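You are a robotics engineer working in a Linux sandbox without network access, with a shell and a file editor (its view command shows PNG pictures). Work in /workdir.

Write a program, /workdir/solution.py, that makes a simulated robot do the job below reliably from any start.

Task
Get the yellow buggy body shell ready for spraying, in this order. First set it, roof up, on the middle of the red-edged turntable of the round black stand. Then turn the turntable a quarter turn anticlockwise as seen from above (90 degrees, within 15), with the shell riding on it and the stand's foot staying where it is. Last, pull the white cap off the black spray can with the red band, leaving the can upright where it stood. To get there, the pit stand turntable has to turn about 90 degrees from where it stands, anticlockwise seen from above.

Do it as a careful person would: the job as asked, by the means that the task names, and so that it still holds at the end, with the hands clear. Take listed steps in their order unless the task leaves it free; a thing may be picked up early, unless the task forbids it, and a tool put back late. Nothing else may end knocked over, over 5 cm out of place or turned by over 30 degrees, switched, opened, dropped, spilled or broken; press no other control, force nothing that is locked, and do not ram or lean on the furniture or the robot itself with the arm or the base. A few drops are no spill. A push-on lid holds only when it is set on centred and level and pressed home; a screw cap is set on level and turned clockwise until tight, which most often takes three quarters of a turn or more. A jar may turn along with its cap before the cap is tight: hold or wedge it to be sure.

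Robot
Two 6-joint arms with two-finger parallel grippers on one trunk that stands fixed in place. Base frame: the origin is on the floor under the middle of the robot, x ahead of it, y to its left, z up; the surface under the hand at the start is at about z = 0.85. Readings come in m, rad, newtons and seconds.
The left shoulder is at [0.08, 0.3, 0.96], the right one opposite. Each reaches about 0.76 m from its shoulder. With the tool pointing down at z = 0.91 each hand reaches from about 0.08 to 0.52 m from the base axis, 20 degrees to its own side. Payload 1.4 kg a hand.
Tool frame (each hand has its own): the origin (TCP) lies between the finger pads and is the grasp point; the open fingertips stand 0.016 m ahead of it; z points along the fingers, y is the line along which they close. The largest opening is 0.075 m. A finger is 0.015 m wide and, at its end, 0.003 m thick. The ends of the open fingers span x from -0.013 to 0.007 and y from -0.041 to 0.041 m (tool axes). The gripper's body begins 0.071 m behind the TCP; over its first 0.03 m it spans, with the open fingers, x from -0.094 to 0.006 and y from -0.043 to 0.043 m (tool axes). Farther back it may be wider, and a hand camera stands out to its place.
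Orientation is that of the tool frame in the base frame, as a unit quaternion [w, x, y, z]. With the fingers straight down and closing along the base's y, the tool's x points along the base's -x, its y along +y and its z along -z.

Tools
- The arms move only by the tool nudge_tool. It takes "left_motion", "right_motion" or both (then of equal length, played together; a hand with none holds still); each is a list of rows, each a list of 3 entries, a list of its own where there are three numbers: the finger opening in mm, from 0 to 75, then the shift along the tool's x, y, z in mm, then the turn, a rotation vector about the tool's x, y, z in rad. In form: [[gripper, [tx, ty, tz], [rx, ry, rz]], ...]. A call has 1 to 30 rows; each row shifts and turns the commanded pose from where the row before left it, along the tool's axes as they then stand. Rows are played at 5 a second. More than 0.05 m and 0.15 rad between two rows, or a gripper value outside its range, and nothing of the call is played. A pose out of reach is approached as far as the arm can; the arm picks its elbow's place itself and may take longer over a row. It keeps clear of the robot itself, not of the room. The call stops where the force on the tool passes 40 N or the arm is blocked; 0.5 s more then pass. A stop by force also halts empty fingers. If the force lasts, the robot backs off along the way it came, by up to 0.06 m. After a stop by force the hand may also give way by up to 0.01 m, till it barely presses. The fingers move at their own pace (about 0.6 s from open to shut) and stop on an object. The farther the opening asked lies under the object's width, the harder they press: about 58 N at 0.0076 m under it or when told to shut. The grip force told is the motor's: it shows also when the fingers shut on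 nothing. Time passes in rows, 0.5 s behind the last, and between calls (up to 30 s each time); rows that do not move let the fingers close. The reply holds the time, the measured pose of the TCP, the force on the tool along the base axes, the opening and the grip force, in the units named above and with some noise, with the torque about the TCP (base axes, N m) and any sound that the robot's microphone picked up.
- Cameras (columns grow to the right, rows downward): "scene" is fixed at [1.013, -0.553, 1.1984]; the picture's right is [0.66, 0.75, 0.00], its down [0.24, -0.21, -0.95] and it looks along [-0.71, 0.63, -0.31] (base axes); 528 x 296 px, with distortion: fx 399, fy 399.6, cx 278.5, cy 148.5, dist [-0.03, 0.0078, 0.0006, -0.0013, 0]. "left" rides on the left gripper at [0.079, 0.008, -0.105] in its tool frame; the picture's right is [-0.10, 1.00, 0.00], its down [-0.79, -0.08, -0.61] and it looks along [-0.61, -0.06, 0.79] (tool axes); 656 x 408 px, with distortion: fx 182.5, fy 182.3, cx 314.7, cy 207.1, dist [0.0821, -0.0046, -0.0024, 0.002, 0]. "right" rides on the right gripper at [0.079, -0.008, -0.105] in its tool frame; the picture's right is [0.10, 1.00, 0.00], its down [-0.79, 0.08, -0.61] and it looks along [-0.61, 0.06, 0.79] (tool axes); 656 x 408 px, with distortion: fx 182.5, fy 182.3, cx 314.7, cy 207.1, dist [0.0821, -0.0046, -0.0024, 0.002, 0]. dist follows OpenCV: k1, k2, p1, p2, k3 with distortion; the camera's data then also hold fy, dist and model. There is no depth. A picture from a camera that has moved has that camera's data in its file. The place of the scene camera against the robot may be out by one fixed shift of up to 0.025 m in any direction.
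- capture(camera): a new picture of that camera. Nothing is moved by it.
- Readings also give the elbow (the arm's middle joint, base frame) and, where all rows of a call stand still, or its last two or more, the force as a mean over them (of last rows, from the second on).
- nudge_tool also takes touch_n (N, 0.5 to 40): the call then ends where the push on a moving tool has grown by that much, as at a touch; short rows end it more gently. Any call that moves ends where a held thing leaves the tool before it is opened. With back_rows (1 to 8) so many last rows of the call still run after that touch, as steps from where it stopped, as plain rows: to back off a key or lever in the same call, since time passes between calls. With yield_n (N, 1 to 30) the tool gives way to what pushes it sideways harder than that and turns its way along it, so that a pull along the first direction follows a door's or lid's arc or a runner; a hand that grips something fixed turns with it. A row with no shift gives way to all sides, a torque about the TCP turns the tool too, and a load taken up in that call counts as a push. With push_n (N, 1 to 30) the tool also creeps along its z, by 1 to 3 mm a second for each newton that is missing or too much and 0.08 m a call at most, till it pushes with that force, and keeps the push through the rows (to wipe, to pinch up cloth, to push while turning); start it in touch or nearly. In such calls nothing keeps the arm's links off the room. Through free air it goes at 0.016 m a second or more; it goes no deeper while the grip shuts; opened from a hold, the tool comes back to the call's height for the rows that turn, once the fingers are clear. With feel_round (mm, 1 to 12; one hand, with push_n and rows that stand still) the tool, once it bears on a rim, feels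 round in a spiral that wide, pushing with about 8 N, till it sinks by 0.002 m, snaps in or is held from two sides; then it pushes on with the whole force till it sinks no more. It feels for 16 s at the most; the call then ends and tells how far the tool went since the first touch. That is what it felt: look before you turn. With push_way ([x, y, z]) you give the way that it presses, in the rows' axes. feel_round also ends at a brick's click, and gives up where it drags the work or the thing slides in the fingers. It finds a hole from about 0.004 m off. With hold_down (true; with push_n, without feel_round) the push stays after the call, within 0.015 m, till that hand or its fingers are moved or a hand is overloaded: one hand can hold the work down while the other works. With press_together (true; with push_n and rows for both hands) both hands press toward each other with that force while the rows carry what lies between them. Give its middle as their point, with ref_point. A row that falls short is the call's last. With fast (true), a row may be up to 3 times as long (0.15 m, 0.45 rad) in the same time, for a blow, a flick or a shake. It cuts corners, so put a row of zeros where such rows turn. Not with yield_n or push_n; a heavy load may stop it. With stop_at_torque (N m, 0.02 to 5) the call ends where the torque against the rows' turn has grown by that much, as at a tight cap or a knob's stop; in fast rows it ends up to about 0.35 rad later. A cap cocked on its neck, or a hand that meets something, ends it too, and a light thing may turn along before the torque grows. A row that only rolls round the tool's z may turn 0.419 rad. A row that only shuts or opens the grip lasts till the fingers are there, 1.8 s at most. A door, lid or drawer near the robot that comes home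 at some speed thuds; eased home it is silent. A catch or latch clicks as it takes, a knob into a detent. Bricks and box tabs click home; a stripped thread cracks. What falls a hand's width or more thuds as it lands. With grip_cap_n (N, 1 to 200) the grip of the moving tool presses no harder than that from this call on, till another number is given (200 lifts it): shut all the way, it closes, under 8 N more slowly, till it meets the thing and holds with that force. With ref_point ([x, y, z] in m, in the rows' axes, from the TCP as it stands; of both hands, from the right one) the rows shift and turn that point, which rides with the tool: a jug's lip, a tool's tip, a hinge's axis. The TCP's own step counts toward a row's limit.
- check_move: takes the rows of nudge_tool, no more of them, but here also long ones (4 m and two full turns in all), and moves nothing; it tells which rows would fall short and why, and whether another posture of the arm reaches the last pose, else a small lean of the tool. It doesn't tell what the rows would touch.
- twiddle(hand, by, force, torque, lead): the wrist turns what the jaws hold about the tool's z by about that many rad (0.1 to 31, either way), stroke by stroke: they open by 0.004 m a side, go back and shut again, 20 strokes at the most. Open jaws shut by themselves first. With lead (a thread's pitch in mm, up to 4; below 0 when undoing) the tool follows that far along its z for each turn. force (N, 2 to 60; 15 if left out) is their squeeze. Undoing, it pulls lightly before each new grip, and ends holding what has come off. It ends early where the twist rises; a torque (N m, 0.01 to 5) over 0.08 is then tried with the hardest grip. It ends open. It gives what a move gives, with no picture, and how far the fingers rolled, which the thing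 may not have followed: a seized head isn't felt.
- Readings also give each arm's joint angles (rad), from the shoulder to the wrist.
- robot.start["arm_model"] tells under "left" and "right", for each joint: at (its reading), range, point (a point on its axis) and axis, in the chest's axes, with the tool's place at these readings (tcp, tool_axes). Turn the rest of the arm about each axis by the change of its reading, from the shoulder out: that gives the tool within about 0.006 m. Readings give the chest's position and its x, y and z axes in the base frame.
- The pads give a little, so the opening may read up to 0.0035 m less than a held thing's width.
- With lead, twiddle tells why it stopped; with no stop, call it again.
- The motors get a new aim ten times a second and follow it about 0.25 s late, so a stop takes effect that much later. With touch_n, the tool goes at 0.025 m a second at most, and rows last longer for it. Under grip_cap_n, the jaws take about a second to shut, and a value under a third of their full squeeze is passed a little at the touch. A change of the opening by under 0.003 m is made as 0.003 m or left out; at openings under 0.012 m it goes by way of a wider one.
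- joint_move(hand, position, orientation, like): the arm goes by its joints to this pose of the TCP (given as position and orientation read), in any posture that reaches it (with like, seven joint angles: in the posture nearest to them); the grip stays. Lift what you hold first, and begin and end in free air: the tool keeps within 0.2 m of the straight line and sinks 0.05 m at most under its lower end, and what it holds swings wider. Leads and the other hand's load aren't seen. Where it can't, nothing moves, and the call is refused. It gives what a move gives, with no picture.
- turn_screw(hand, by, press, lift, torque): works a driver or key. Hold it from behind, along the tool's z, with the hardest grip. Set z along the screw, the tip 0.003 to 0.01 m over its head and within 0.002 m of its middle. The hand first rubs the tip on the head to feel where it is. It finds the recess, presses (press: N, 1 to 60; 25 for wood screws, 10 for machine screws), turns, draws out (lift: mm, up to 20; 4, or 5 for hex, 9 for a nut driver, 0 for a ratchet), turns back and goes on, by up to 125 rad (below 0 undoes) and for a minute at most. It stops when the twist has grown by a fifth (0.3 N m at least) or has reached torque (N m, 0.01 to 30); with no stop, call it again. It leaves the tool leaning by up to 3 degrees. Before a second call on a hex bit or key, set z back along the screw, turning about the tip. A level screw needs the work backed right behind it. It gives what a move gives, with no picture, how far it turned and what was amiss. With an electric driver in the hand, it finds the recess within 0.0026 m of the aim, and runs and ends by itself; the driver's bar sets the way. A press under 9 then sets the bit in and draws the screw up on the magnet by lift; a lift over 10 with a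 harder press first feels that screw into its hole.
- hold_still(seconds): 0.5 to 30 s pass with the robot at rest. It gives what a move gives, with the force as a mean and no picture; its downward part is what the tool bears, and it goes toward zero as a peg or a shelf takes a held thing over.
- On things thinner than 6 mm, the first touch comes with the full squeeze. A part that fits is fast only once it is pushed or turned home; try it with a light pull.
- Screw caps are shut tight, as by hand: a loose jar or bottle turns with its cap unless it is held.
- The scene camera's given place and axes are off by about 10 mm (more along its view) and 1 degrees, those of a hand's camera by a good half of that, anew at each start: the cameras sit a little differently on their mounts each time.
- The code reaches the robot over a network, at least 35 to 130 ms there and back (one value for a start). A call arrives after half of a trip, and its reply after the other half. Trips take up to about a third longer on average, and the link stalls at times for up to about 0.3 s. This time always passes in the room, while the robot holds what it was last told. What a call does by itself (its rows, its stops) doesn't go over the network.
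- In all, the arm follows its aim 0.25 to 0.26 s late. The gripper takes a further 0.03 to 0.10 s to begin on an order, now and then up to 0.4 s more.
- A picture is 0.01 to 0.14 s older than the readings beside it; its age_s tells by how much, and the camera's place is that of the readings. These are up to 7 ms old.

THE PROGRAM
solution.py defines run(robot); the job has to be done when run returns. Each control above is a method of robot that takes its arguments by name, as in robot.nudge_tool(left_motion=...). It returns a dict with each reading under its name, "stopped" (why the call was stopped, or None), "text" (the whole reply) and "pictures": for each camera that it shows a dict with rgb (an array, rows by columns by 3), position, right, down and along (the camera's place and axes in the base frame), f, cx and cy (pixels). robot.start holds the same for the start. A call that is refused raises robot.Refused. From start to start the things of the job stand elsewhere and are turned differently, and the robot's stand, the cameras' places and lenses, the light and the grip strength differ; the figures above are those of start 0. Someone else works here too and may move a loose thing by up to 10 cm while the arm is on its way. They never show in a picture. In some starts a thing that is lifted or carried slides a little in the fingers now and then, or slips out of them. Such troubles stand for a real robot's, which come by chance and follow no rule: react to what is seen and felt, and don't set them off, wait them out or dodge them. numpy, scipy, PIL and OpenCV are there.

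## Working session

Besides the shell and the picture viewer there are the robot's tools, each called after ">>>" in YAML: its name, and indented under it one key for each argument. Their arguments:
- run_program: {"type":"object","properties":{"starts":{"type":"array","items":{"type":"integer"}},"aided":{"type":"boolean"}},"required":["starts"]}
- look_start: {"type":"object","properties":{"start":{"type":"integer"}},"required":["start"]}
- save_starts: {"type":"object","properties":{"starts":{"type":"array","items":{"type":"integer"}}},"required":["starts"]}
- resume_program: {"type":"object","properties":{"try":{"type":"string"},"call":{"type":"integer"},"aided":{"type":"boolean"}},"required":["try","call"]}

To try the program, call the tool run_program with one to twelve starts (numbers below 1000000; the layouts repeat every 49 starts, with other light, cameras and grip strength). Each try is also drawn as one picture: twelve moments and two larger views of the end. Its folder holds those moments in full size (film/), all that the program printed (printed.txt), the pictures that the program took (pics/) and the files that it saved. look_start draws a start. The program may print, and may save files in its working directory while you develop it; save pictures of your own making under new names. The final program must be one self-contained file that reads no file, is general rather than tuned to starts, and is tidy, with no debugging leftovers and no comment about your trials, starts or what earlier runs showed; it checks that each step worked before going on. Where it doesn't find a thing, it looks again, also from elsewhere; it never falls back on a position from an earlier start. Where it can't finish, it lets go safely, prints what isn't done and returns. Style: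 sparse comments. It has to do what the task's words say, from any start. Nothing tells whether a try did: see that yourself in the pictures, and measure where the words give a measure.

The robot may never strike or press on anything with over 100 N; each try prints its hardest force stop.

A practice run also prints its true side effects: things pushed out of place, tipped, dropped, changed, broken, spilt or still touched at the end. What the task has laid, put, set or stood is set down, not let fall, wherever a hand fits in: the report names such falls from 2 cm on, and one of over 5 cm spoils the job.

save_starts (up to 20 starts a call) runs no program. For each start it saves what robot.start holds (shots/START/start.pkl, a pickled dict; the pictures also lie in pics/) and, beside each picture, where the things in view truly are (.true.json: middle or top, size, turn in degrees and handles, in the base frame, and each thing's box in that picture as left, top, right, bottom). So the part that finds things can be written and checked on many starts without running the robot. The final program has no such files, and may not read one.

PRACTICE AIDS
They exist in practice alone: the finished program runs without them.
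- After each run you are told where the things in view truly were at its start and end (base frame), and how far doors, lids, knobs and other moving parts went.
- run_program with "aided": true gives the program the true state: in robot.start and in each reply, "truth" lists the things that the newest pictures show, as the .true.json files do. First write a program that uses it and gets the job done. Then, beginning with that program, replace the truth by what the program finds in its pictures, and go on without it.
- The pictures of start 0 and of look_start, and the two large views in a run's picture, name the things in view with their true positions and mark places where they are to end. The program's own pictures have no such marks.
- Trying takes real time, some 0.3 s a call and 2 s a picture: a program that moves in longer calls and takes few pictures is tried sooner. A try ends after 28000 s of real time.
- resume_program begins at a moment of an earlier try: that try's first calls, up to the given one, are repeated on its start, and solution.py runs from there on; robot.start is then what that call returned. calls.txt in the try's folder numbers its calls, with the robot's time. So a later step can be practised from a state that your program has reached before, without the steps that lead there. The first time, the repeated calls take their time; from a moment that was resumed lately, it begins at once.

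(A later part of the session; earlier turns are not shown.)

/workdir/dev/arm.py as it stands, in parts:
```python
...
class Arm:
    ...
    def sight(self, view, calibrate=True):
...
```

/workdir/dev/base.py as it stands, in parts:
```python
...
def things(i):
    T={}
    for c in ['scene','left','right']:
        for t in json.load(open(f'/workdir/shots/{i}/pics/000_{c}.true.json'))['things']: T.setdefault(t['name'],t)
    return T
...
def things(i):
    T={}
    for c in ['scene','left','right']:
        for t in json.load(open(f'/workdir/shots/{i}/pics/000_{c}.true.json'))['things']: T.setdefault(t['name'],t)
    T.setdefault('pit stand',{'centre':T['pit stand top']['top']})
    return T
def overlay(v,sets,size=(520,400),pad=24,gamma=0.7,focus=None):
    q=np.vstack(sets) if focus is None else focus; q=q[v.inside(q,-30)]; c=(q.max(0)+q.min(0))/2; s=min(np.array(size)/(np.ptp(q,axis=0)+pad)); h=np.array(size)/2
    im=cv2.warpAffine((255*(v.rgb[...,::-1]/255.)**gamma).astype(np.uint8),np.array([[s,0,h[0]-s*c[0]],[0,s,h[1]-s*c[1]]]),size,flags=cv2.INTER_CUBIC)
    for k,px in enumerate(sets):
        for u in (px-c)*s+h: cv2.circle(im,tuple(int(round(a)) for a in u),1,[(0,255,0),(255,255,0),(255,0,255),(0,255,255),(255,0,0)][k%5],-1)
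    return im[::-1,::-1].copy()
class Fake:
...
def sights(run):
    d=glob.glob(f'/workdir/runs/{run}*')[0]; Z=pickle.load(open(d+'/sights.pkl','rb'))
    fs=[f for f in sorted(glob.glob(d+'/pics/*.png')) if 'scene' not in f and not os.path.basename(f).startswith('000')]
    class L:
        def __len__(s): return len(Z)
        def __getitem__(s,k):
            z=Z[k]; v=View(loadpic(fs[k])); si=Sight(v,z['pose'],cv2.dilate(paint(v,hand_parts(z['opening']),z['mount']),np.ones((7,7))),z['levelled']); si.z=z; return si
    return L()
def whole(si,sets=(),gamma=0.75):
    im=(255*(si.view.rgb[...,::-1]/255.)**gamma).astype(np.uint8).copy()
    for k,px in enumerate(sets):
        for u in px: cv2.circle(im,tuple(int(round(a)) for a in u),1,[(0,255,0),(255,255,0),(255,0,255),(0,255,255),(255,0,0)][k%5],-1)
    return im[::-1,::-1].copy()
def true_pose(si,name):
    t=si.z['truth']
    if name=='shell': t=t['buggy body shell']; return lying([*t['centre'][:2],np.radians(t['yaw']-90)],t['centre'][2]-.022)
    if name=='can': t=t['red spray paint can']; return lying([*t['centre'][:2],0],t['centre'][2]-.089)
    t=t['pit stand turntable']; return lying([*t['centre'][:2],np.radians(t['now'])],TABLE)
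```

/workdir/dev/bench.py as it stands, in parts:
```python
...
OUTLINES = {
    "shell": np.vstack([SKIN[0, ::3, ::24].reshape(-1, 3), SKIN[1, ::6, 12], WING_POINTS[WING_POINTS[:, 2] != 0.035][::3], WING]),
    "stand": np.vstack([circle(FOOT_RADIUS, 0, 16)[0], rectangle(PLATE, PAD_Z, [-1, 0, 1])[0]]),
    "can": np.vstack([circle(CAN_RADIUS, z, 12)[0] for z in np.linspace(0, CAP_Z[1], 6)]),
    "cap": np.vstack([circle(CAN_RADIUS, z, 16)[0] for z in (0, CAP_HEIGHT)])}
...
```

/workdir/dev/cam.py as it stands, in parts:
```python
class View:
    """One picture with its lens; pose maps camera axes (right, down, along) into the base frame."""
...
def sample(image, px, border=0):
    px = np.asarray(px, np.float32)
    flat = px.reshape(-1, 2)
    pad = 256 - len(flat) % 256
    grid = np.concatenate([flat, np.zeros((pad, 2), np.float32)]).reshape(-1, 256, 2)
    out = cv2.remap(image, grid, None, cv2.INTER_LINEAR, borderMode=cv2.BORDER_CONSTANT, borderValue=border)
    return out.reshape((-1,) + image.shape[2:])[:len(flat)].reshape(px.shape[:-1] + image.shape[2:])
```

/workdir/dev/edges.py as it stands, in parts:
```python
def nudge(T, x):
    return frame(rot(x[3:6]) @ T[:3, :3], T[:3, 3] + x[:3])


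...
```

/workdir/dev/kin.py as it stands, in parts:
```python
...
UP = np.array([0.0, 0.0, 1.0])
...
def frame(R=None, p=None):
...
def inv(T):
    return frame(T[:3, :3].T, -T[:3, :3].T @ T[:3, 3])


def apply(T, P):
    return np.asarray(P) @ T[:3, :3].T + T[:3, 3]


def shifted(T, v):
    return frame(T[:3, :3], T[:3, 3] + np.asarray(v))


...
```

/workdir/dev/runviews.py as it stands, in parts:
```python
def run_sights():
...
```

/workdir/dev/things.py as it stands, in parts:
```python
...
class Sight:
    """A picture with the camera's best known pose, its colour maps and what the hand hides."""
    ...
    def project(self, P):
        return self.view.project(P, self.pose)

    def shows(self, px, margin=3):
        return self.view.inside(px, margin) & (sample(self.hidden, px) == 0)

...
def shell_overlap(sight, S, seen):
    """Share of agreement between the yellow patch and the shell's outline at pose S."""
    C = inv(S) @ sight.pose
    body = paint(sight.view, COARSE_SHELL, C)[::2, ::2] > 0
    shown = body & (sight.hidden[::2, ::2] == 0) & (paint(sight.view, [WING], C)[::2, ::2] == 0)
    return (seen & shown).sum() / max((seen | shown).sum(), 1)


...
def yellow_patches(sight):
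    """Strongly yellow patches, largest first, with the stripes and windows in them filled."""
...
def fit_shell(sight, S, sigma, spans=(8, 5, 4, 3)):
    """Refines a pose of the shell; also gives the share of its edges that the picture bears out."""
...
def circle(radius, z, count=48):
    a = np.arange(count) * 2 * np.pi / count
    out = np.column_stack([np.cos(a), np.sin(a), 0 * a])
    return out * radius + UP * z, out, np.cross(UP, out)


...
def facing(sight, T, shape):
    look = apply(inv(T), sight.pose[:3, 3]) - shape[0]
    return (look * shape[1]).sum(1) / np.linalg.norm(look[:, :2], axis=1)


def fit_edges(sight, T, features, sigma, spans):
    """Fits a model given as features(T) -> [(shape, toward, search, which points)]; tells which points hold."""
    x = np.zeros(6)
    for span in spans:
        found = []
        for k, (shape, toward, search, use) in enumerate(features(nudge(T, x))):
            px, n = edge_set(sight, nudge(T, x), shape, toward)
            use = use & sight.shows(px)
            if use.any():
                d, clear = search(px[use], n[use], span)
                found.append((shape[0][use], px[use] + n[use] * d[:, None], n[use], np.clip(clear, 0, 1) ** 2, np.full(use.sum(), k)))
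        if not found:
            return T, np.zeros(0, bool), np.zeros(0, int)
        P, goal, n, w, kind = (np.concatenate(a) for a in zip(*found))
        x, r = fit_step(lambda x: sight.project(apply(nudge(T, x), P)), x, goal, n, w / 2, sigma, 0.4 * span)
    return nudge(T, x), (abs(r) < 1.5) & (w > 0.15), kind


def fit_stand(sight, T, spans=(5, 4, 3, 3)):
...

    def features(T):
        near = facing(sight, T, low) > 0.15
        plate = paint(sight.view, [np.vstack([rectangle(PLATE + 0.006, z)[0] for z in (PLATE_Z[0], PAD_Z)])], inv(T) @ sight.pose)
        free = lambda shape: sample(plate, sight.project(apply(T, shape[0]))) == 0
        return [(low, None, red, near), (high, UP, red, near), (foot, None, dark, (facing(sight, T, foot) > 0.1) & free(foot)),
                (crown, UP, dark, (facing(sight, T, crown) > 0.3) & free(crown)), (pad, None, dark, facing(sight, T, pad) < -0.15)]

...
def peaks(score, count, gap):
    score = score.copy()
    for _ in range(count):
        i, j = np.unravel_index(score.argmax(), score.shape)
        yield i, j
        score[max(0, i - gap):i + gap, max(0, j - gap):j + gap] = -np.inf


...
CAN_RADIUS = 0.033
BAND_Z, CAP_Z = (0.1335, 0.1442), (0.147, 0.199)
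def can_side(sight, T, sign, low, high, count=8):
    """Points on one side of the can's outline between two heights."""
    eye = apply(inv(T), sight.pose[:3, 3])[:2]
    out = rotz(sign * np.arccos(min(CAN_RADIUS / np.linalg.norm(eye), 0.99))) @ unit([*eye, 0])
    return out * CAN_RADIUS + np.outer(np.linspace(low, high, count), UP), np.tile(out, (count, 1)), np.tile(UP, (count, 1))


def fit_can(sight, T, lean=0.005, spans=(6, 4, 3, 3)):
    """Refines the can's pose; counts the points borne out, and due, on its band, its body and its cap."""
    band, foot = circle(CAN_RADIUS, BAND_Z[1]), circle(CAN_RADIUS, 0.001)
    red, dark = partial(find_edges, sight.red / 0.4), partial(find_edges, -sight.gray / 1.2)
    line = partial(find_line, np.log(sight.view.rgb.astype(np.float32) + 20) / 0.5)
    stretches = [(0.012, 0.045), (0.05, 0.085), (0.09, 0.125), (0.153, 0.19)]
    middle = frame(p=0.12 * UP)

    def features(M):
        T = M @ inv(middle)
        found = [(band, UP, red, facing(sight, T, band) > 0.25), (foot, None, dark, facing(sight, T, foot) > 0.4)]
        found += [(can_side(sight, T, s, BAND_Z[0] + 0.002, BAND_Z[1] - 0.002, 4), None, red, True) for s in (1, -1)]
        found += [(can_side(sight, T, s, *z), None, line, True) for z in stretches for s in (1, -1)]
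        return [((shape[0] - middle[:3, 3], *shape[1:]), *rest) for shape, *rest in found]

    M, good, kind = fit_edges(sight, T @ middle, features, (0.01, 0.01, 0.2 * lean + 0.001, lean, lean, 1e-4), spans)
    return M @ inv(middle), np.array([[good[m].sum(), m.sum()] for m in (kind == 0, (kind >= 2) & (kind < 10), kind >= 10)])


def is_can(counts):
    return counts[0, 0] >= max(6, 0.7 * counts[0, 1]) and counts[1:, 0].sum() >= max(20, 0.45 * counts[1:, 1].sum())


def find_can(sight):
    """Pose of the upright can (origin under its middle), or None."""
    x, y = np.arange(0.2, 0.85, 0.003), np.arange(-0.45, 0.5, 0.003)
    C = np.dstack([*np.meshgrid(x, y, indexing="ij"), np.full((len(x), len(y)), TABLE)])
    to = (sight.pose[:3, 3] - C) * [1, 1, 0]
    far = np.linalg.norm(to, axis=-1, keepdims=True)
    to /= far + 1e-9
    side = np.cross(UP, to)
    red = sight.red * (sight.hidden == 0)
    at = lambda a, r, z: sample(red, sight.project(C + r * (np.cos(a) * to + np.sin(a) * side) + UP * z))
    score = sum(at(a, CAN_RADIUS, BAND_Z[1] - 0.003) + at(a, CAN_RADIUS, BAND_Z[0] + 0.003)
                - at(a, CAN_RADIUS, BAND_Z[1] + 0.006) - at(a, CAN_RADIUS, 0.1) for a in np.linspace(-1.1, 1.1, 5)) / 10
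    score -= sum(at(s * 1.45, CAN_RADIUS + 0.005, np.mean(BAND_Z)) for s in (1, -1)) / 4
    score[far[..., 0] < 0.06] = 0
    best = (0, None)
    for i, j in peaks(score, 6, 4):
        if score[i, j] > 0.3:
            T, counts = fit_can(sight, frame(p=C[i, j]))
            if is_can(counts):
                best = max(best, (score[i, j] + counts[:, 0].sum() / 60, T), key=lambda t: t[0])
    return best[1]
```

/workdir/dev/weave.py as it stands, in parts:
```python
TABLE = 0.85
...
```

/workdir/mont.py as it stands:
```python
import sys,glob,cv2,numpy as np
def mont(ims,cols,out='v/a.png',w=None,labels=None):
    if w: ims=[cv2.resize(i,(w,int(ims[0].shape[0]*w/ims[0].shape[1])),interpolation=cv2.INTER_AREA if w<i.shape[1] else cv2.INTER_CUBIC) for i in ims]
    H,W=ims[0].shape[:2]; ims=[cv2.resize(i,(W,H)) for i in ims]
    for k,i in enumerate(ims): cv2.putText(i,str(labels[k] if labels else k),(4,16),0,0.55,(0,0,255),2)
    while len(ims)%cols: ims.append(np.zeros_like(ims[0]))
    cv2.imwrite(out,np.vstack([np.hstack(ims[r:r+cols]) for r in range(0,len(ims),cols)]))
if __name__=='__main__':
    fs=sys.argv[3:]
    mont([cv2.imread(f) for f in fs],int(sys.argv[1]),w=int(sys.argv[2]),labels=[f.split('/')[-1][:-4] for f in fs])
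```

View /workdir/v/a.png

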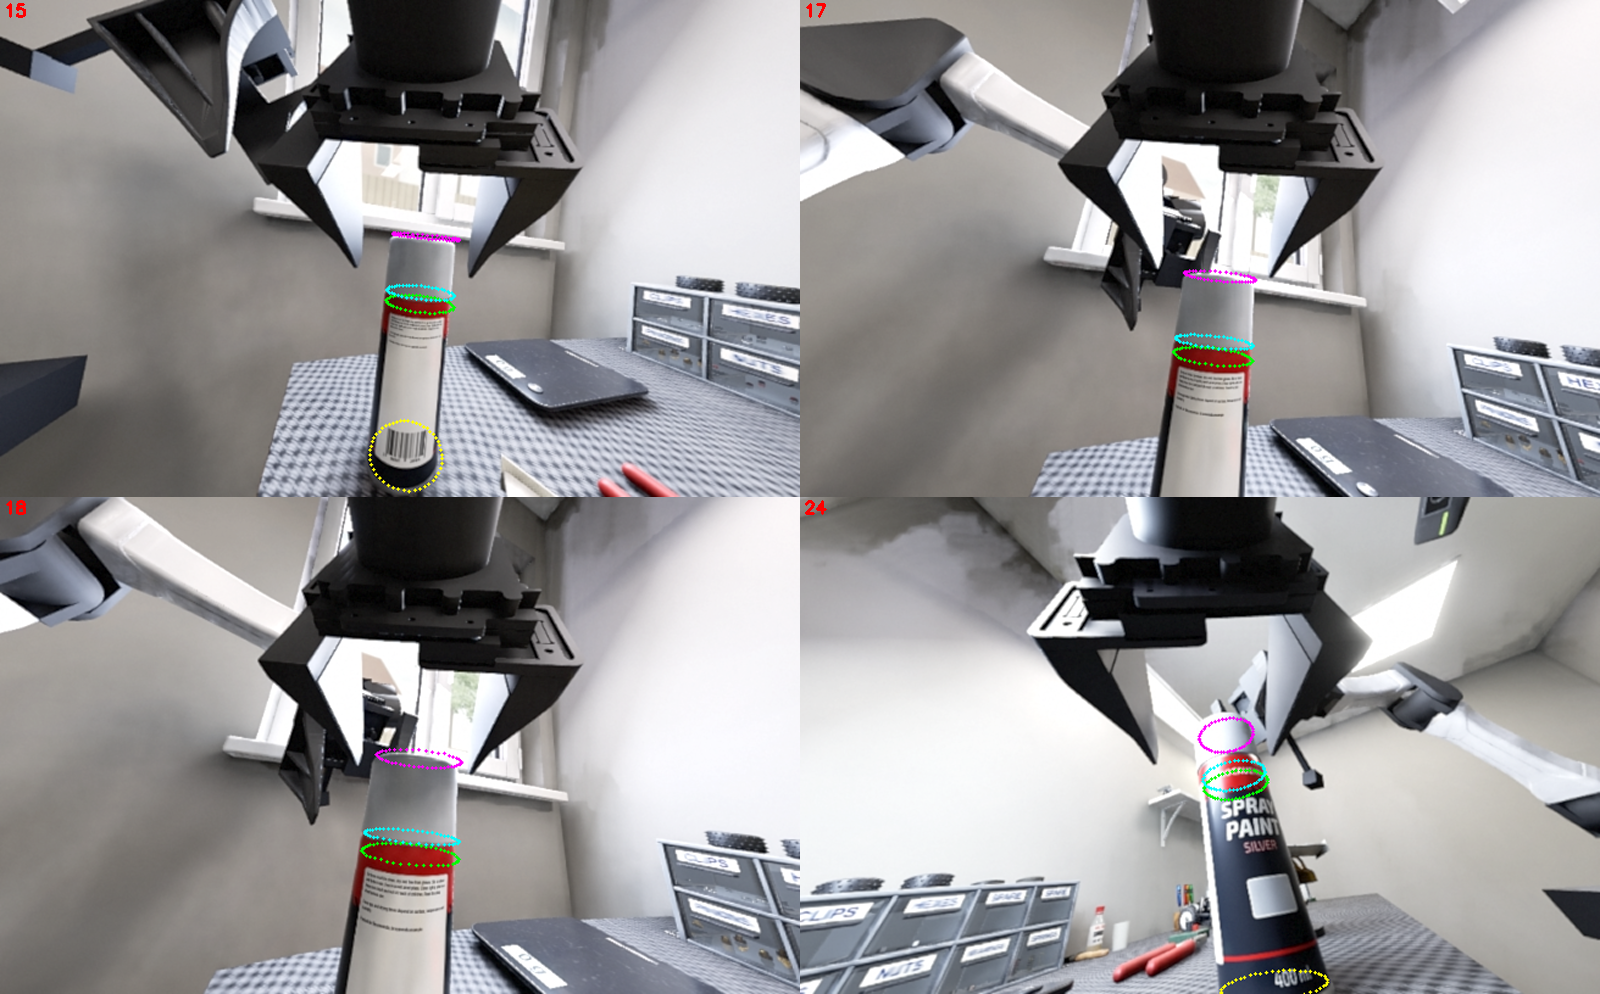

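```bash
cd /workdir; cat > dev/t38.py <<'E'
exec(open('dev/base.py').read())
Z=sights('016'); ims=[]; ks=[15,16,17,18,19,24]
for k in ks:
    si=Z[k]
    T=true_pose(si,'can')
    if k in (19,24):
        T=fit_can(si,T,0.04,spans=(14,9,6,4,3))[0]
    F=fit_can(si,T,0.04,spans=(14,9,6,4,3))[0]
    sides=np.vstack([apply(F,can_side(si,F,s,0.06,0.199,16)[0]) for s in (1,-1)])
    px=si.project(sides)
    ims.append(overlay(si.view,[px],size=(500,620),pad=40,gamma=0.8))
mont(ims,3,labels=ks,w=500)
E
python3 dev/t38.py
```

```text
(no output)
```

View /workdir/v/a.png

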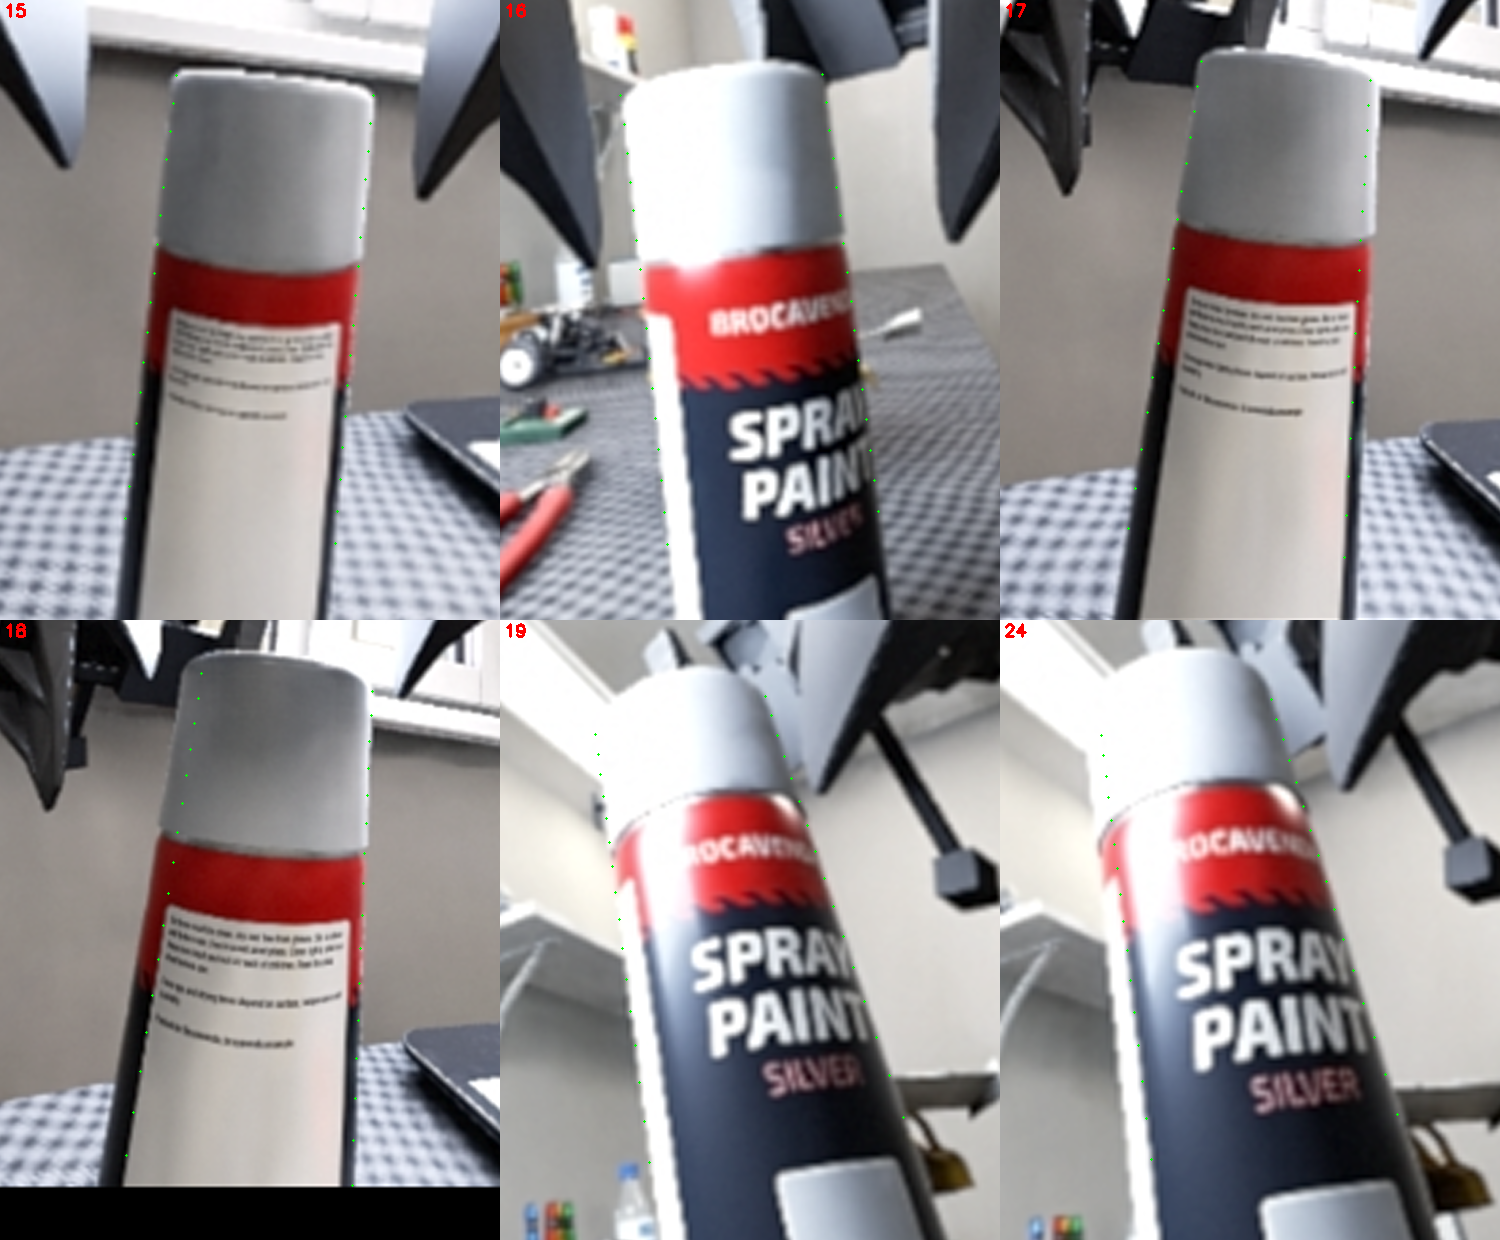

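```bash
cd /workdir; cat dev/runviews.py; cat dev/t10.py; ls runs; ls -la dev/*.pkl
```

```text
def run_sights():
    if os.path.exists('dev/rs.pkl'): return pickle.load(open('dev/rs.pkl','rb'))
    out=[]
    for d,st in [('005_start0',0),('006_start7',7),('006_start45',45),('006_start37',37)]:
        s=start(st); chest=frame(np.array(s['chest axes']).T,s['chest position'])
        for side in ['right','left']:
            K=Kinematics(s['arm_model'][side],chest)
            M,q=fit_mount([(View(s['pictures'][side]),.075)],nominal(side))
            for f in sorted(glob.glob(f'runs/{d}/pics/*{side}.png')):
                if f[-13+(side=='left'):][:3] in('007','009','011') and st: continue
                p=loadpic(f); v=View(p); T=v.pose@inv(nominal(side)); pose,area=level(v,T@M)
                hid=cv2.dilate(paint(v,hand_parts(.075),M),np.ones((7,7)))
                out.append(dict(n=f'{st}_{os.path.basename(f)[:-4]}',st=st,side=side,p=p,T=T,M=M,pose=pose,area=area,hid=hid,q=K.solve(T)[0]))
    pickle.dump(out,open('dev/rs.pkl','wb')); return out
exec(open('dev/base.py').read()); exec(open('dev/runviews.py').read())
R=run_sights()
for d in R:
    t=things(d['st']); si=Sight(View(d['p']),d['pose'],d['hid']); line=f"{d['n']:13s} a{d['area']:.2f}"; show=False
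    for name,fn,key,yaw in [('st',find_stand,'pit stand',0),('can',find_can,'red spray paint can',None)]:
        t0=time.time(); F=fn(si); c=np.array(t[key]['centre']); dist=np.linalg.norm(c-d['pose'][:3,3])
        P=c*[1,1,0]+(rectangle(PLATE,.896)[0] if name=='st' else circle(.033,.99)[0]); vis=si.shows(si.project(P)).mean()
        if F is None: line+=f' | {name} {"MISS" if vis>.9 else "-":4s} {dist:.2f} v{vis:.1f}'+' '*12; show|=vis>.9 and dist<.45
        else:
            e=(F[:3,3]-c)[:2]*1000; a=0 if yaw is None else np.degrees(wrap(2*(np.arctan2(F[1,0],F[0,0])-np.radians(yaw)))/2)
            line+=f' | {name} {e[0]:5.1f} {e[1]:5.1f} {a:4.1f} {dist:.2f} v{vis:.1f}'; show|=np.hypot(*e)>12 or abs(a)>4
    if show: print(line)
print(len(R))
002_start1
005_start0
006_start37
006_start45
006_start7
007_start7
008_start5
009_start2
010_start4
011_start4
012_start2
013_start4
014_start4
015_start4
016_start4
-rw-r--r-- 1 agent agent     6403 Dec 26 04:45 dev/fing.pkl
-rw-r--r-- 1 agent agent 95360939 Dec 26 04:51 dev/rs.pkl
-rw-r--r-- 1 agent agent      727 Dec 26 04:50 dev/shellp.pkl
-rw-r--r-- 1 agent agent 35353364 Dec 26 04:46 dev/sv.pkl
-rw-r--r-- 1 agent agent    20998 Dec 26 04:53 dev/truetool.pkl
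```

```bash
cd /workdir; cp dev/things.py dev/things1.py; python3 - <<'E'
s=open('dev/things.py').read()
s=s.replace('''        for k, (shape, toward, search, use) in enumerate(features(nudge(T, x))):''','''        for k, (shape, toward, search, use) in enumerate(features(nudge(T, x), span)):''')
s=s.replace('''    """Fits a model given as features(T) -> [(shape''','''    """Fits a model given as features(T, span) -> [(shape''')
s=s.replace('''    def features(T):
        near = facing''','''    def features(T, span):
        near = facing''')
old=s[s.index('def fit_can('):s.index('def is_can(')]
new='''def fit_can(sight, T, lean=0.005, spans=(6, 4, 3, 1.5, 1.5)):
    """Refines the can's pose; counts the points borne out, and due, on its band, its body and its cap."""
    band, foot = circle(CAN_RADIUS, BAND_Z[1]), circle(CAN_RADIUS, 0.001)
    red, dark = partial(find_edges, sight.red / 0.4), partial(find_edges, -sight.gray / 1.2)
    line = partial(find_line, np.log(sight.view.rgb.astype(np.float32) + 20) / 0.5)
    stretches = [(0.012, 0.045), (0.05, 0.085), (0.09, 0.125), (0.153, 0.19)]
    middle = frame(p=BAND_Z[0] * UP)

    def features(M, span):
        T = M @ inv(middle)
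        found = [(band, UP, red, facing(sight, T, band) > 0.25), (foot, None, dark, facing(sight, T, foot) > 0.4)]
        found += [(can_side(sight, T, s, BAND_Z[0] + 0.001, BAND_Z[1] - 0.002), None, red, True) for s in (1, -1)]
        if span < 2:  # a wider search would catch the edges of the label
            found += [(can_side(sight, T, s, *z), None, line, True) for z in stretches for s in (1, -1)]
        return [((shape[0] - middle[:3, 3], *shape[1:]), *rest) for shape, *rest in found]

    M, good, kind = fit_edges(sight, T @ middle, features, (0.01, 0.01, 0.2 * lean + 0.001, lean, lean, 1e-4), spans)
    return M @ inv(middle), np.array([[good[m].sum(), m.sum()] for m in (kind == 0, (kind >= 2) & (kind < 10), kind >= 10)])


'''
s=s.replace(old,new)
open('dev/things.py','w').write(s)
E
cat > dev/t38.py <<'E'
exec(open('dev/base.py').read())
Z=sights('016'); rng=np.random.default_rng(0)
for k in [0,1,6,15,16,17,18,19,22,23,24]:
    si=Z[k]
    T=true_pose(si,'can'); T[2,3]=TABLE
    line=f'{k} {si.z["side"]} lev {si.levelled} '
    for d in [(0,0),(.008,0),(0,.008),(-.006,-.006)]:
        F,c=fit_can(si,shifted(T,[*d,0]),0.005 if si.levelled else 0.02,spans=(14,9,6,4,3,1.5,1.5))
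        M=apply(F,UP*.14)-apply(T,UP*.14)
        line+=f'| {(1000*M).round(1)} {is_can(c)} '
    print(line,c.tolist())
E
python3 dev/t38.py; OMP_NUM_THREADS=1 python3 dev/t10.py
```

```text
0 left lev True | [ 6.1 -0.6 -0.4] False | [ 6.4 -0.6 -0.5] False | [ 6.  -0.5 -0.3] False | [ 5.9 -0.5 -0.3] False  [[18, 18], [17, 64], [8, 16]]
1 right lev True | [ 1.2  8.5 -0.7] True | [ 1.5  8.9 -0.8] True | [ 1.6  9.  -0.9] True | [ 0.8  7.8 -0.4] True  [[20, 20], [55, 64], [8, 16]]
6 right lev True | [ 2.7  5.5 -0.7] True | [ 2.8  5.5 -0.8] True | [ 2.7  5.5 -0.8] True | [ 2.7  5.4 -0.7] True  [[17, 17], [56, 64], [8, 16]]
15 right lev True | [-1.1  4.  -1.9] True | [-1.1  4.  -1.9] True | [-1.1  4.1 -1.9] True | [-1.2  3.9 -1.8] True  [[18, 18], [64, 64], [16, 16]]
16 left lev True | [-0.2 -3.7 -0.9] True | [-0.1 -3.7 -1. ] True | [-0.2 -3.6 -0.9] True | [-0.1 -3.7 -1. ] True  [[18, 18], [64, 64], [16, 16]]
17 right lev False | [ 0.7  4.7 -0.8] True | [ 0.7  4.7 -0.9] True | [ 0.8  4.9 -0.9] True | [ 0.6  4.4 -0.8] True  [[17, 17], [47, 47], [8, 16]]
18 right lev False | [-0.9  4.3 -1. ] True | [-0.9  4.4 -1.1] True | [-0.8  4.7 -1.2] True | [-0.9  4.1 -1. ] True  [[17, 17], [40, 40], [8, 16]]
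19 left lev False | [-3.   2.6 -0.2] True | [-3.   2.5 -0.3] True | [-3.1  2.8 -0.2] True | [-3.   2.5 -0.2] True  [[13, 17], [63, 64], [7, 15]]
22 right lev False | [ 0.9  3.5 -2.7] True | [ 0.9  3.5 -2.7] True | [ 1.   3.9 -2.7] True | [ 0.8  3.3 -2.6] True  [[17, 17], [45, 45], [8, 16]]
23 right lev False | [-1.8  3.2 -3.2] True | [-1.8  3.3 -3.2] True | [-1.7  3.3 -3.2] True | [-1.8  3.2 -3.1] True  [[17, 17], [37, 37], [8, 16]]
24 left lev False | [ 0.3 10.   1.9] True | [0.6 9.1 2.6] False | [0.4 9.7 2.3] True | [0.7 8.8 3.1] True  [[13, 18], [64, 64], [8, 16]]
0_037_right   a0.08 | st MISS 0.18 v1.0             | can -    0.33 v0.5            
7_032_right   a0.08 | st   0.4  -2.1  0.4 0.32 v0.9 | can   4.6  12.0  0.0 0.59 v1.0
7_062_right   a0.04 | st MISS 0.36 v1.0             | can  10.5  17.8  0.0 0.63 v1.0
7_072_right   a0.05 | st -    0.18 v0.7             | can   4.1  12.0  0.0 0.40 v1.0
7_075_right   a0.03 | st MISS 0.18 v1.0             | can   6.3  15.1  0.0 0.44 v1.0
7_077_right   a0.03 | st   4.3  -7.4  5.6 0.37 v1.0 | can  19.1  -0.1  0.0 0.59 v1.0
7_000_left    a0.03 | st  -3.1  -3.7 -8.7 0.45 v0.6 | can -    0.29 v0.0            
45_032_right  a0.10 | st -14.1   0.1  0.2 0.37 v0.6 | can -14.5  14.2  0.0 0.66 v1.0
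45_037_right  a0.07 | st MISS 0.39 v1.0             | can -    0.69 v0.0            
45_056_right  a0.06 | st  -9.3  -6.5  0.8 0.42 v1.0 | can  19.2 107.5  0.0 0.70 v0.8
45_061_right  a0.03 | st MISS 0.45 v1.0             | can -    0.74 v0.0            
45_066_right  a0.06 | st MISS 0.15 v1.0             | can -    0.41 v0.0            
45_069_right  a0.03 | st MISS 0.15 v0.9             | can  -8.0  11.0  0.0 0.45 v1.0
45_071_right  a0.04 | st -12.8   5.6 -0.3 0.39 v1.0 | can  -8.9  16.4  0.0 0.60 v1.0
45_074_left   a0.02 | st   3.4 -12.4  7.1 0.56 v1.0 | can   9.5 -11.8  0.0 0.38 v1.0
45_076_left   a0.04 | st MISS 0.46 v1.0             | can   5.1 -14.6  0.0 0.26 v1.0
45_078_left   a0.02 | st MISS 0.43 v1.0             | can  14.0 -14.7  0.0 0.22 v1.0
45_081_left   a0.01 | st MISS 0.41 v1.0             | can   8.0  -8.6  0.0 0.19 v1.0
45_083_left   a0.05 | st   2.2 -12.8  5.0 0.42 v1.0 | can   5.4 -12.9  0.0 0.20 v0.9
37_027_right  a0.08 | st   2.7  -6.9  4.2 0.32 v1.0 | can -    0.52 v0.0            
37_062_right  a0.05 | st MISS 0.39 v1.0             | can  41.8 119.6  0.0 0.61 v0.5
37_067_right  a0.05 | st MISS 0.41 v1.0             | can   5.5  -5.3  0.0 0.66 v1.0
37_072_right  a0.06 | st -    0.19 v0.8             | can  38.4 254.4  0.0 0.39 v0.3
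37_075_right  a0.04 | st MISS 0.18 v1.0             | can  -3.7 250.1  0.0 0.44 v0.4
37_077_right  a0.02 | st  10.1 -12.8  4.8 0.38 v1.0 | can  22.1  -0.5  0.0 0.56 v1.0
37_000_left   a0.01 | st   8.5  12.6 -17.1 0.51 v0.9 | can -    0.27 v0.0            
37_084_left   a0.03 | st  -2.9  -2.5 12.0 0.46 v1.0 | can   5.8  -2.4  0.0 0.22 v1.0
37_087_left   a0.01 | st MISS 0.44 v1.0             | can   6.1   3.1  0.0 0.20 v1.0
89
```

```bash
cd /workdir; cat > dev/t39.py <<'E'
exec(open('dev/base.py').read()); exec(open('dev/runviews.py').read())
R={d['n']:d for d in run_sights()}; ims=[]; L=[]
for n in ['45_056_right','37_062_right','37_072_right','37_075_right',0,2]:
    if isinstance(n,int): si=sights('016')[n]; F=fit_can(si,true_pose(si,'can'))[0]
    else: d=R[n]; si=Sight(View(d['p']),d['pose'],d['hid']); F=find_can(si)
    print(n,fit_can(si,F)[1].tolist())
    ims.append(whole(si,[si.project(apply(F,OUTLINES['can']))])); L.append(n)
mont(ims,2,labels=L,w=780)
E
python3 dev/t39.py
```

```text
45_056_right [[16, 16], [32, 50], [8, 8]]
37_062_right [[13, 13], [32, 33], [8, 8]]
37_072_right [[9, 9], [32, 32], [8, 8]]
37_075_right [[14, 14], [32, 32], [8, 8]]
0 [[18, 18], [17, 64], [8, 16]]
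2 [[20, 20], [54, 64], [8, 16]]
```

View /workdir/v/a.png

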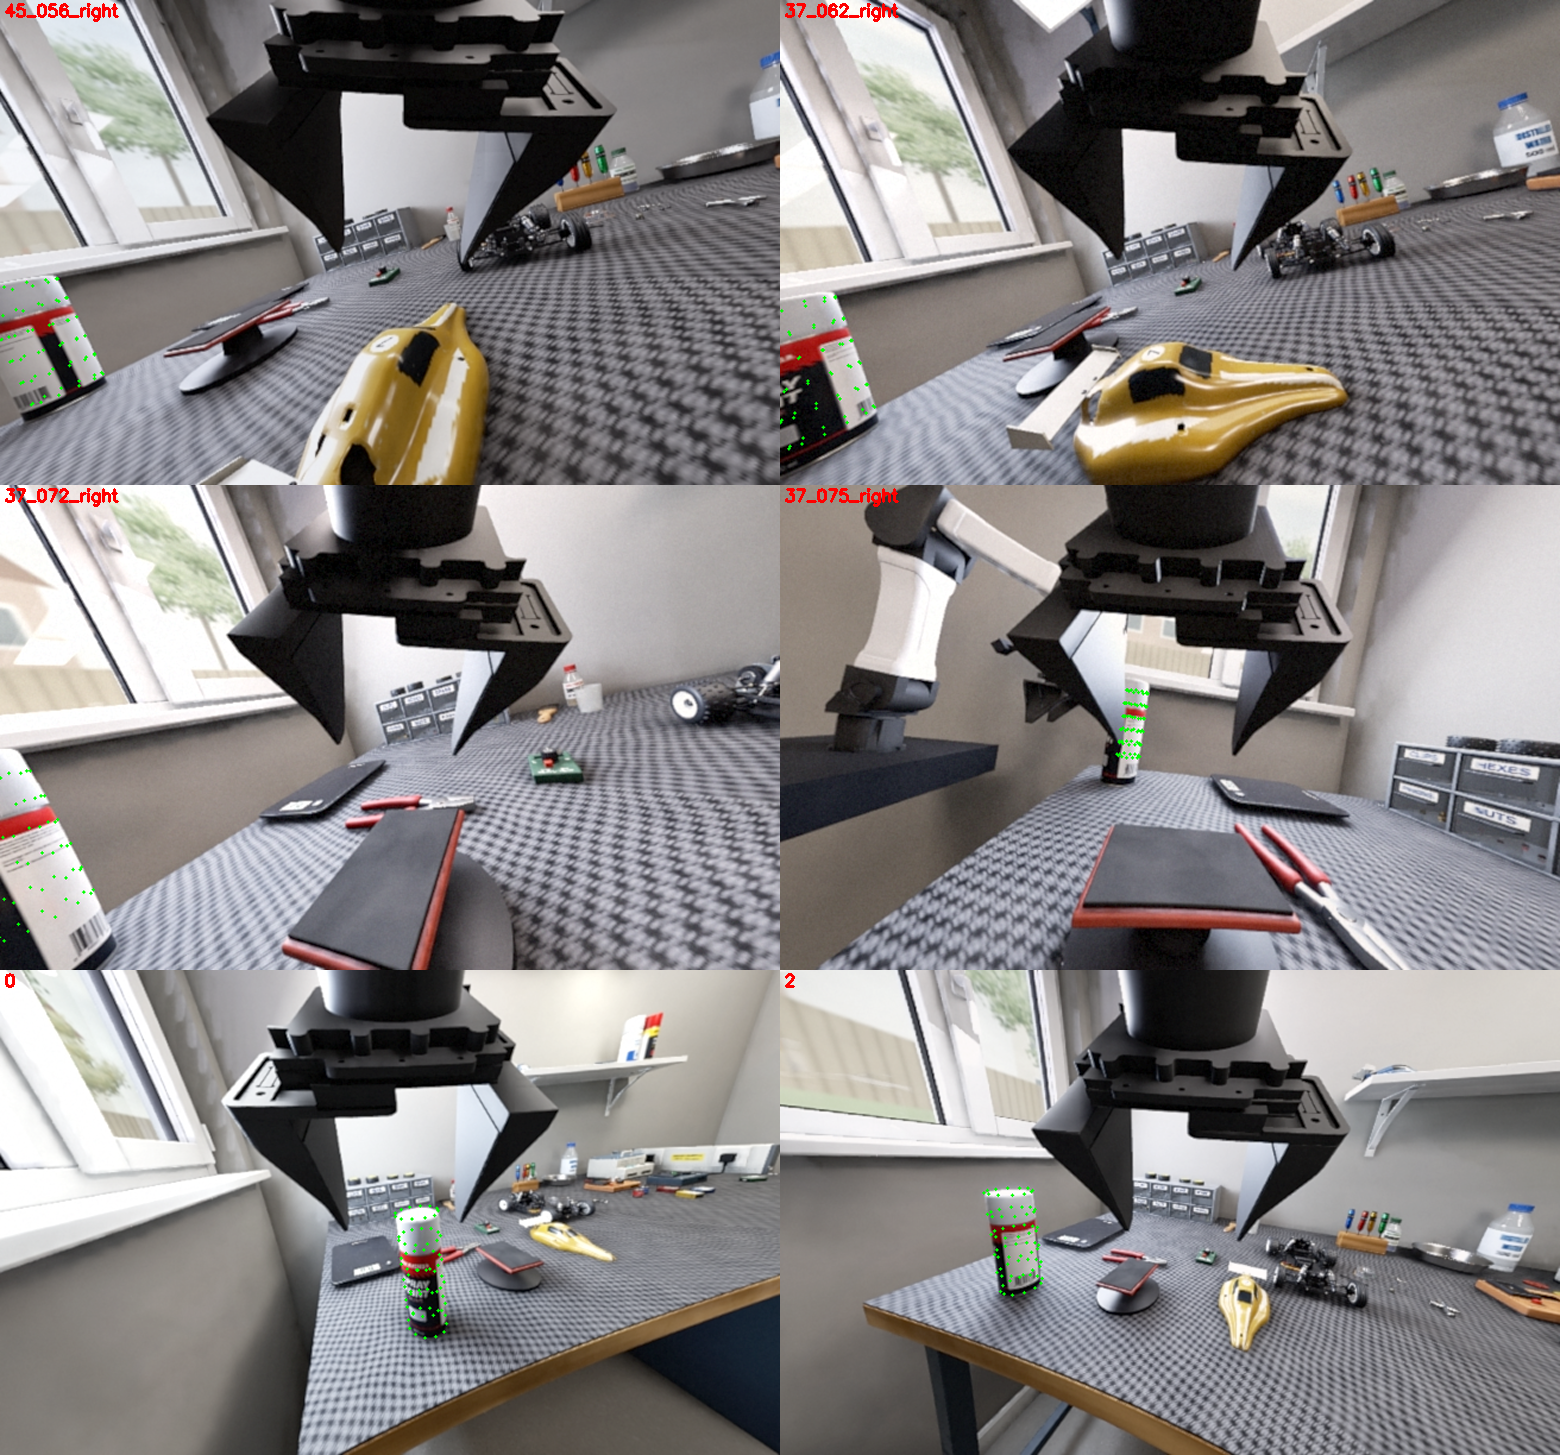

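```bash
cd /workdir; python3 - <<'E'
s=open('dev/things.py').read()
s=s.replace('''"""Refines the can's pose; counts the points borne out, and due, on its band, its body and its cap."""''','''"""Refines the can's pose; also tells whether the picture bears it out."""''')
old=s[s.index("    return M @ inv(middle), np.array([[good[m].sum()"):s.index('def find_can(')]
new='''    T = M @ inv(middle)
    cap = circle(CAN_RADIUS, np.mean(CAP_Z))
    px = sight.project(apply(T, cap[0][facing(sight, T, cap) > 0.5]))
    colour = np.median(sample(sight.view.rgb, px), axis=0)
    white = colour.min() > max(50, 0.65 * colour.max())
    return T, bool(white and (np.bincount(kind[good], minlength=4)[[0, 2, 3]] >= [8, 3, 3]).all() and good[kind > 3].sum() >= 8)


'''
s=s.replace(old,new)
s=s.replace('''            T, counts = fit_can(sight, frame(p=C[i, j]))
            if is_can(counts):
                best = max(best, (score[i, j] + counts[:, 0].sum() / 60, T), key=lambda t: t[0])
    return best[1]''','''            T, sure = fit_can(sight, frame(p=C[i, j]))
            band = sight.project(apply(T, circle(CAN_RADIUS + 0.004, BAND_Z[0])[0]))
            if sure and sight.shows(band).all():
                return T
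    return None''')
s=s.replace('''    best = (0, None)
    for i, j in peaks(score, 6, 4):''','''    for i, j in peaks(score, 6, 4):''')
open('dev/things.py','w').write(s)
E
OMP_NUM_THREADS=1 python3 dev/t10.py | cut -c1-14,52-
cat > dev/t38.py <<'E'
exec(open('dev/base.py').read())
Z=sights('016')
for k in range(25):
    si=Z[k]; T=true_pose(si,'can') if 'red spray paint can' in si.z['truth'] else None
    F=find_can(si); vis=si.shows(si.project(apply(T,circle(.035,.135)[0]))).mean()
    print(k,si.z['side'],round(vis,2),None if F is None else (1000*(F-T)[:2,3]).round(1))
si=Z[2]; S=true_pose(si,'shell')
for p in yellow_patches(si): print(p.sum(), np.argwhere(p).mean(0), shell_overlap(si,S,p[::2,::2]), fit_shell(si,S,[0.01, 0.01, 0.0015, 0.008, 0.008, 0.1])[1])
px=si.project(apply(S,OUTLINES['shell']))
a=overlay(si.view,[px],size=(500,500))
class V: pass
ims=[a]
for im in [si.yellow, next(yellow_patches(si)).astype(np.float32)]:
    import copy; v=copy.copy(si.view); v.rgb=np.dstack([im*255]*3).astype(np.uint8); ims.append(overlay(v,[px],size=(500,500)))
mont(ims,3,w=500)
E
python3 dev/t38.py
```

```text
0_037_right    | can -    0.33 v0.5            
7_032_right    | can   4.6  12.0  0.0 0.59 v1.0
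7_062_right    | can  10.5  17.8  0.0 0.63 v1.0
7_067_right    | can   2.6  14.6  0.0 0.68 v1.0
7_072_right    | can   4.1  12.0  0.0 0.40 v1.0
7_075_right    | can   6.3  15.1  0.0 0.44 v1.0
7_077_right    | can  19.1  -0.1  0.0 0.59 v1.0
7_000_left     | can -    0.29 v0.0            
7_087_left     | can MISS 0.19 v1.0            
7_089_left     | can MISS 0.19 v1.0            
45_032_right   | can -14.8  12.6  0.0 0.66 v1.0
45_037_right   | can -    0.69 v0.0            
45_061_right   | can -    0.74 v0.0            
45_066_right   | can -    0.41 v0.0            
45_069_right   | can  -8.0  11.0  0.0 0.45 v1.0
45_071_right   | can  -8.9  16.4  0.0 0.60 v1.0
45_074_left    | can   9.1 -11.7  0.0 0.38 v1.0
45_076_left    | can   5.1 -14.6  0.0 0.26 v1.0
45_078_left    | can  14.0 -14.7  0.0 0.22 v1.0
45_081_left    | can MISS 0.19 v1.0            
45_083_left    | can -    0.20 v0.9            
37_027_right   | can -    0.52 v0.0            
37_062_right   | can -    0.61 v0.5            
37_067_right   | can   6.7   7.3  0.0 0.66 v1.0
37_075_right   | can -    0.44 v0.4            
37_077_right   | can  22.1  -0.5  0.0 0.56 v1.0
37_000_left   9 | can -    0.27 v0.0            
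37_084_left    | can   5.8  -2.4  0.0 0.22 v1.0
37_087_left    | can MISS 0.20 v1.0            
37_089_left    | can MISS 0.20 v1.0            
89
0 left 1.0 [ 6.4 -0.6]
1 right 1.0 [1.3 8.9]
2 right 1.0 [1.4 8.3]
3 right 1.0 [1.2 8.2]
4 left 1.0 [ 6.2 -0.5]
5 right 0.0 None
6 right 0.92 [2.8 5.4]
7 right 1.0 [3.  4.2]
8 right 1.0 [-4.8  5.1]
9 right 0.0 None
10 right 0.0 None
11 right 1.0 [-2.8  6. ]
12 right 1.0 [3.7 7.6]
13 right 0.54 None
14 right 1.0 [3.5 8. ]
15 right 1.0 [-1.4  3.8]
16 left 1.0 [-0.9 -3.7]
17 right 1.0 [-0.3  2.9]
18 right 1.0 [-1.2  4.5]
19 left 1.0 [-4.6  2.9]
20 right 1.0 [-0.4  4.1]
21 left 1.0 [-2.5  1.8]
22 right 1.0 [0.6 3.1]
23 right 1.0 [-1.8  3.3]
24 left 1.0 [-0.9 10.1]
6069 [ 57.4151 427.0175] 0.0 0.8260869565217391
866 [117.7667 257.9307] 0.44583333333333336 0.8260869565217391
640 [179.7766 165.3156] 0.0 0.8260869565217391
663 [126.0483  18.3047] 0.0 0.8260869565217391
```

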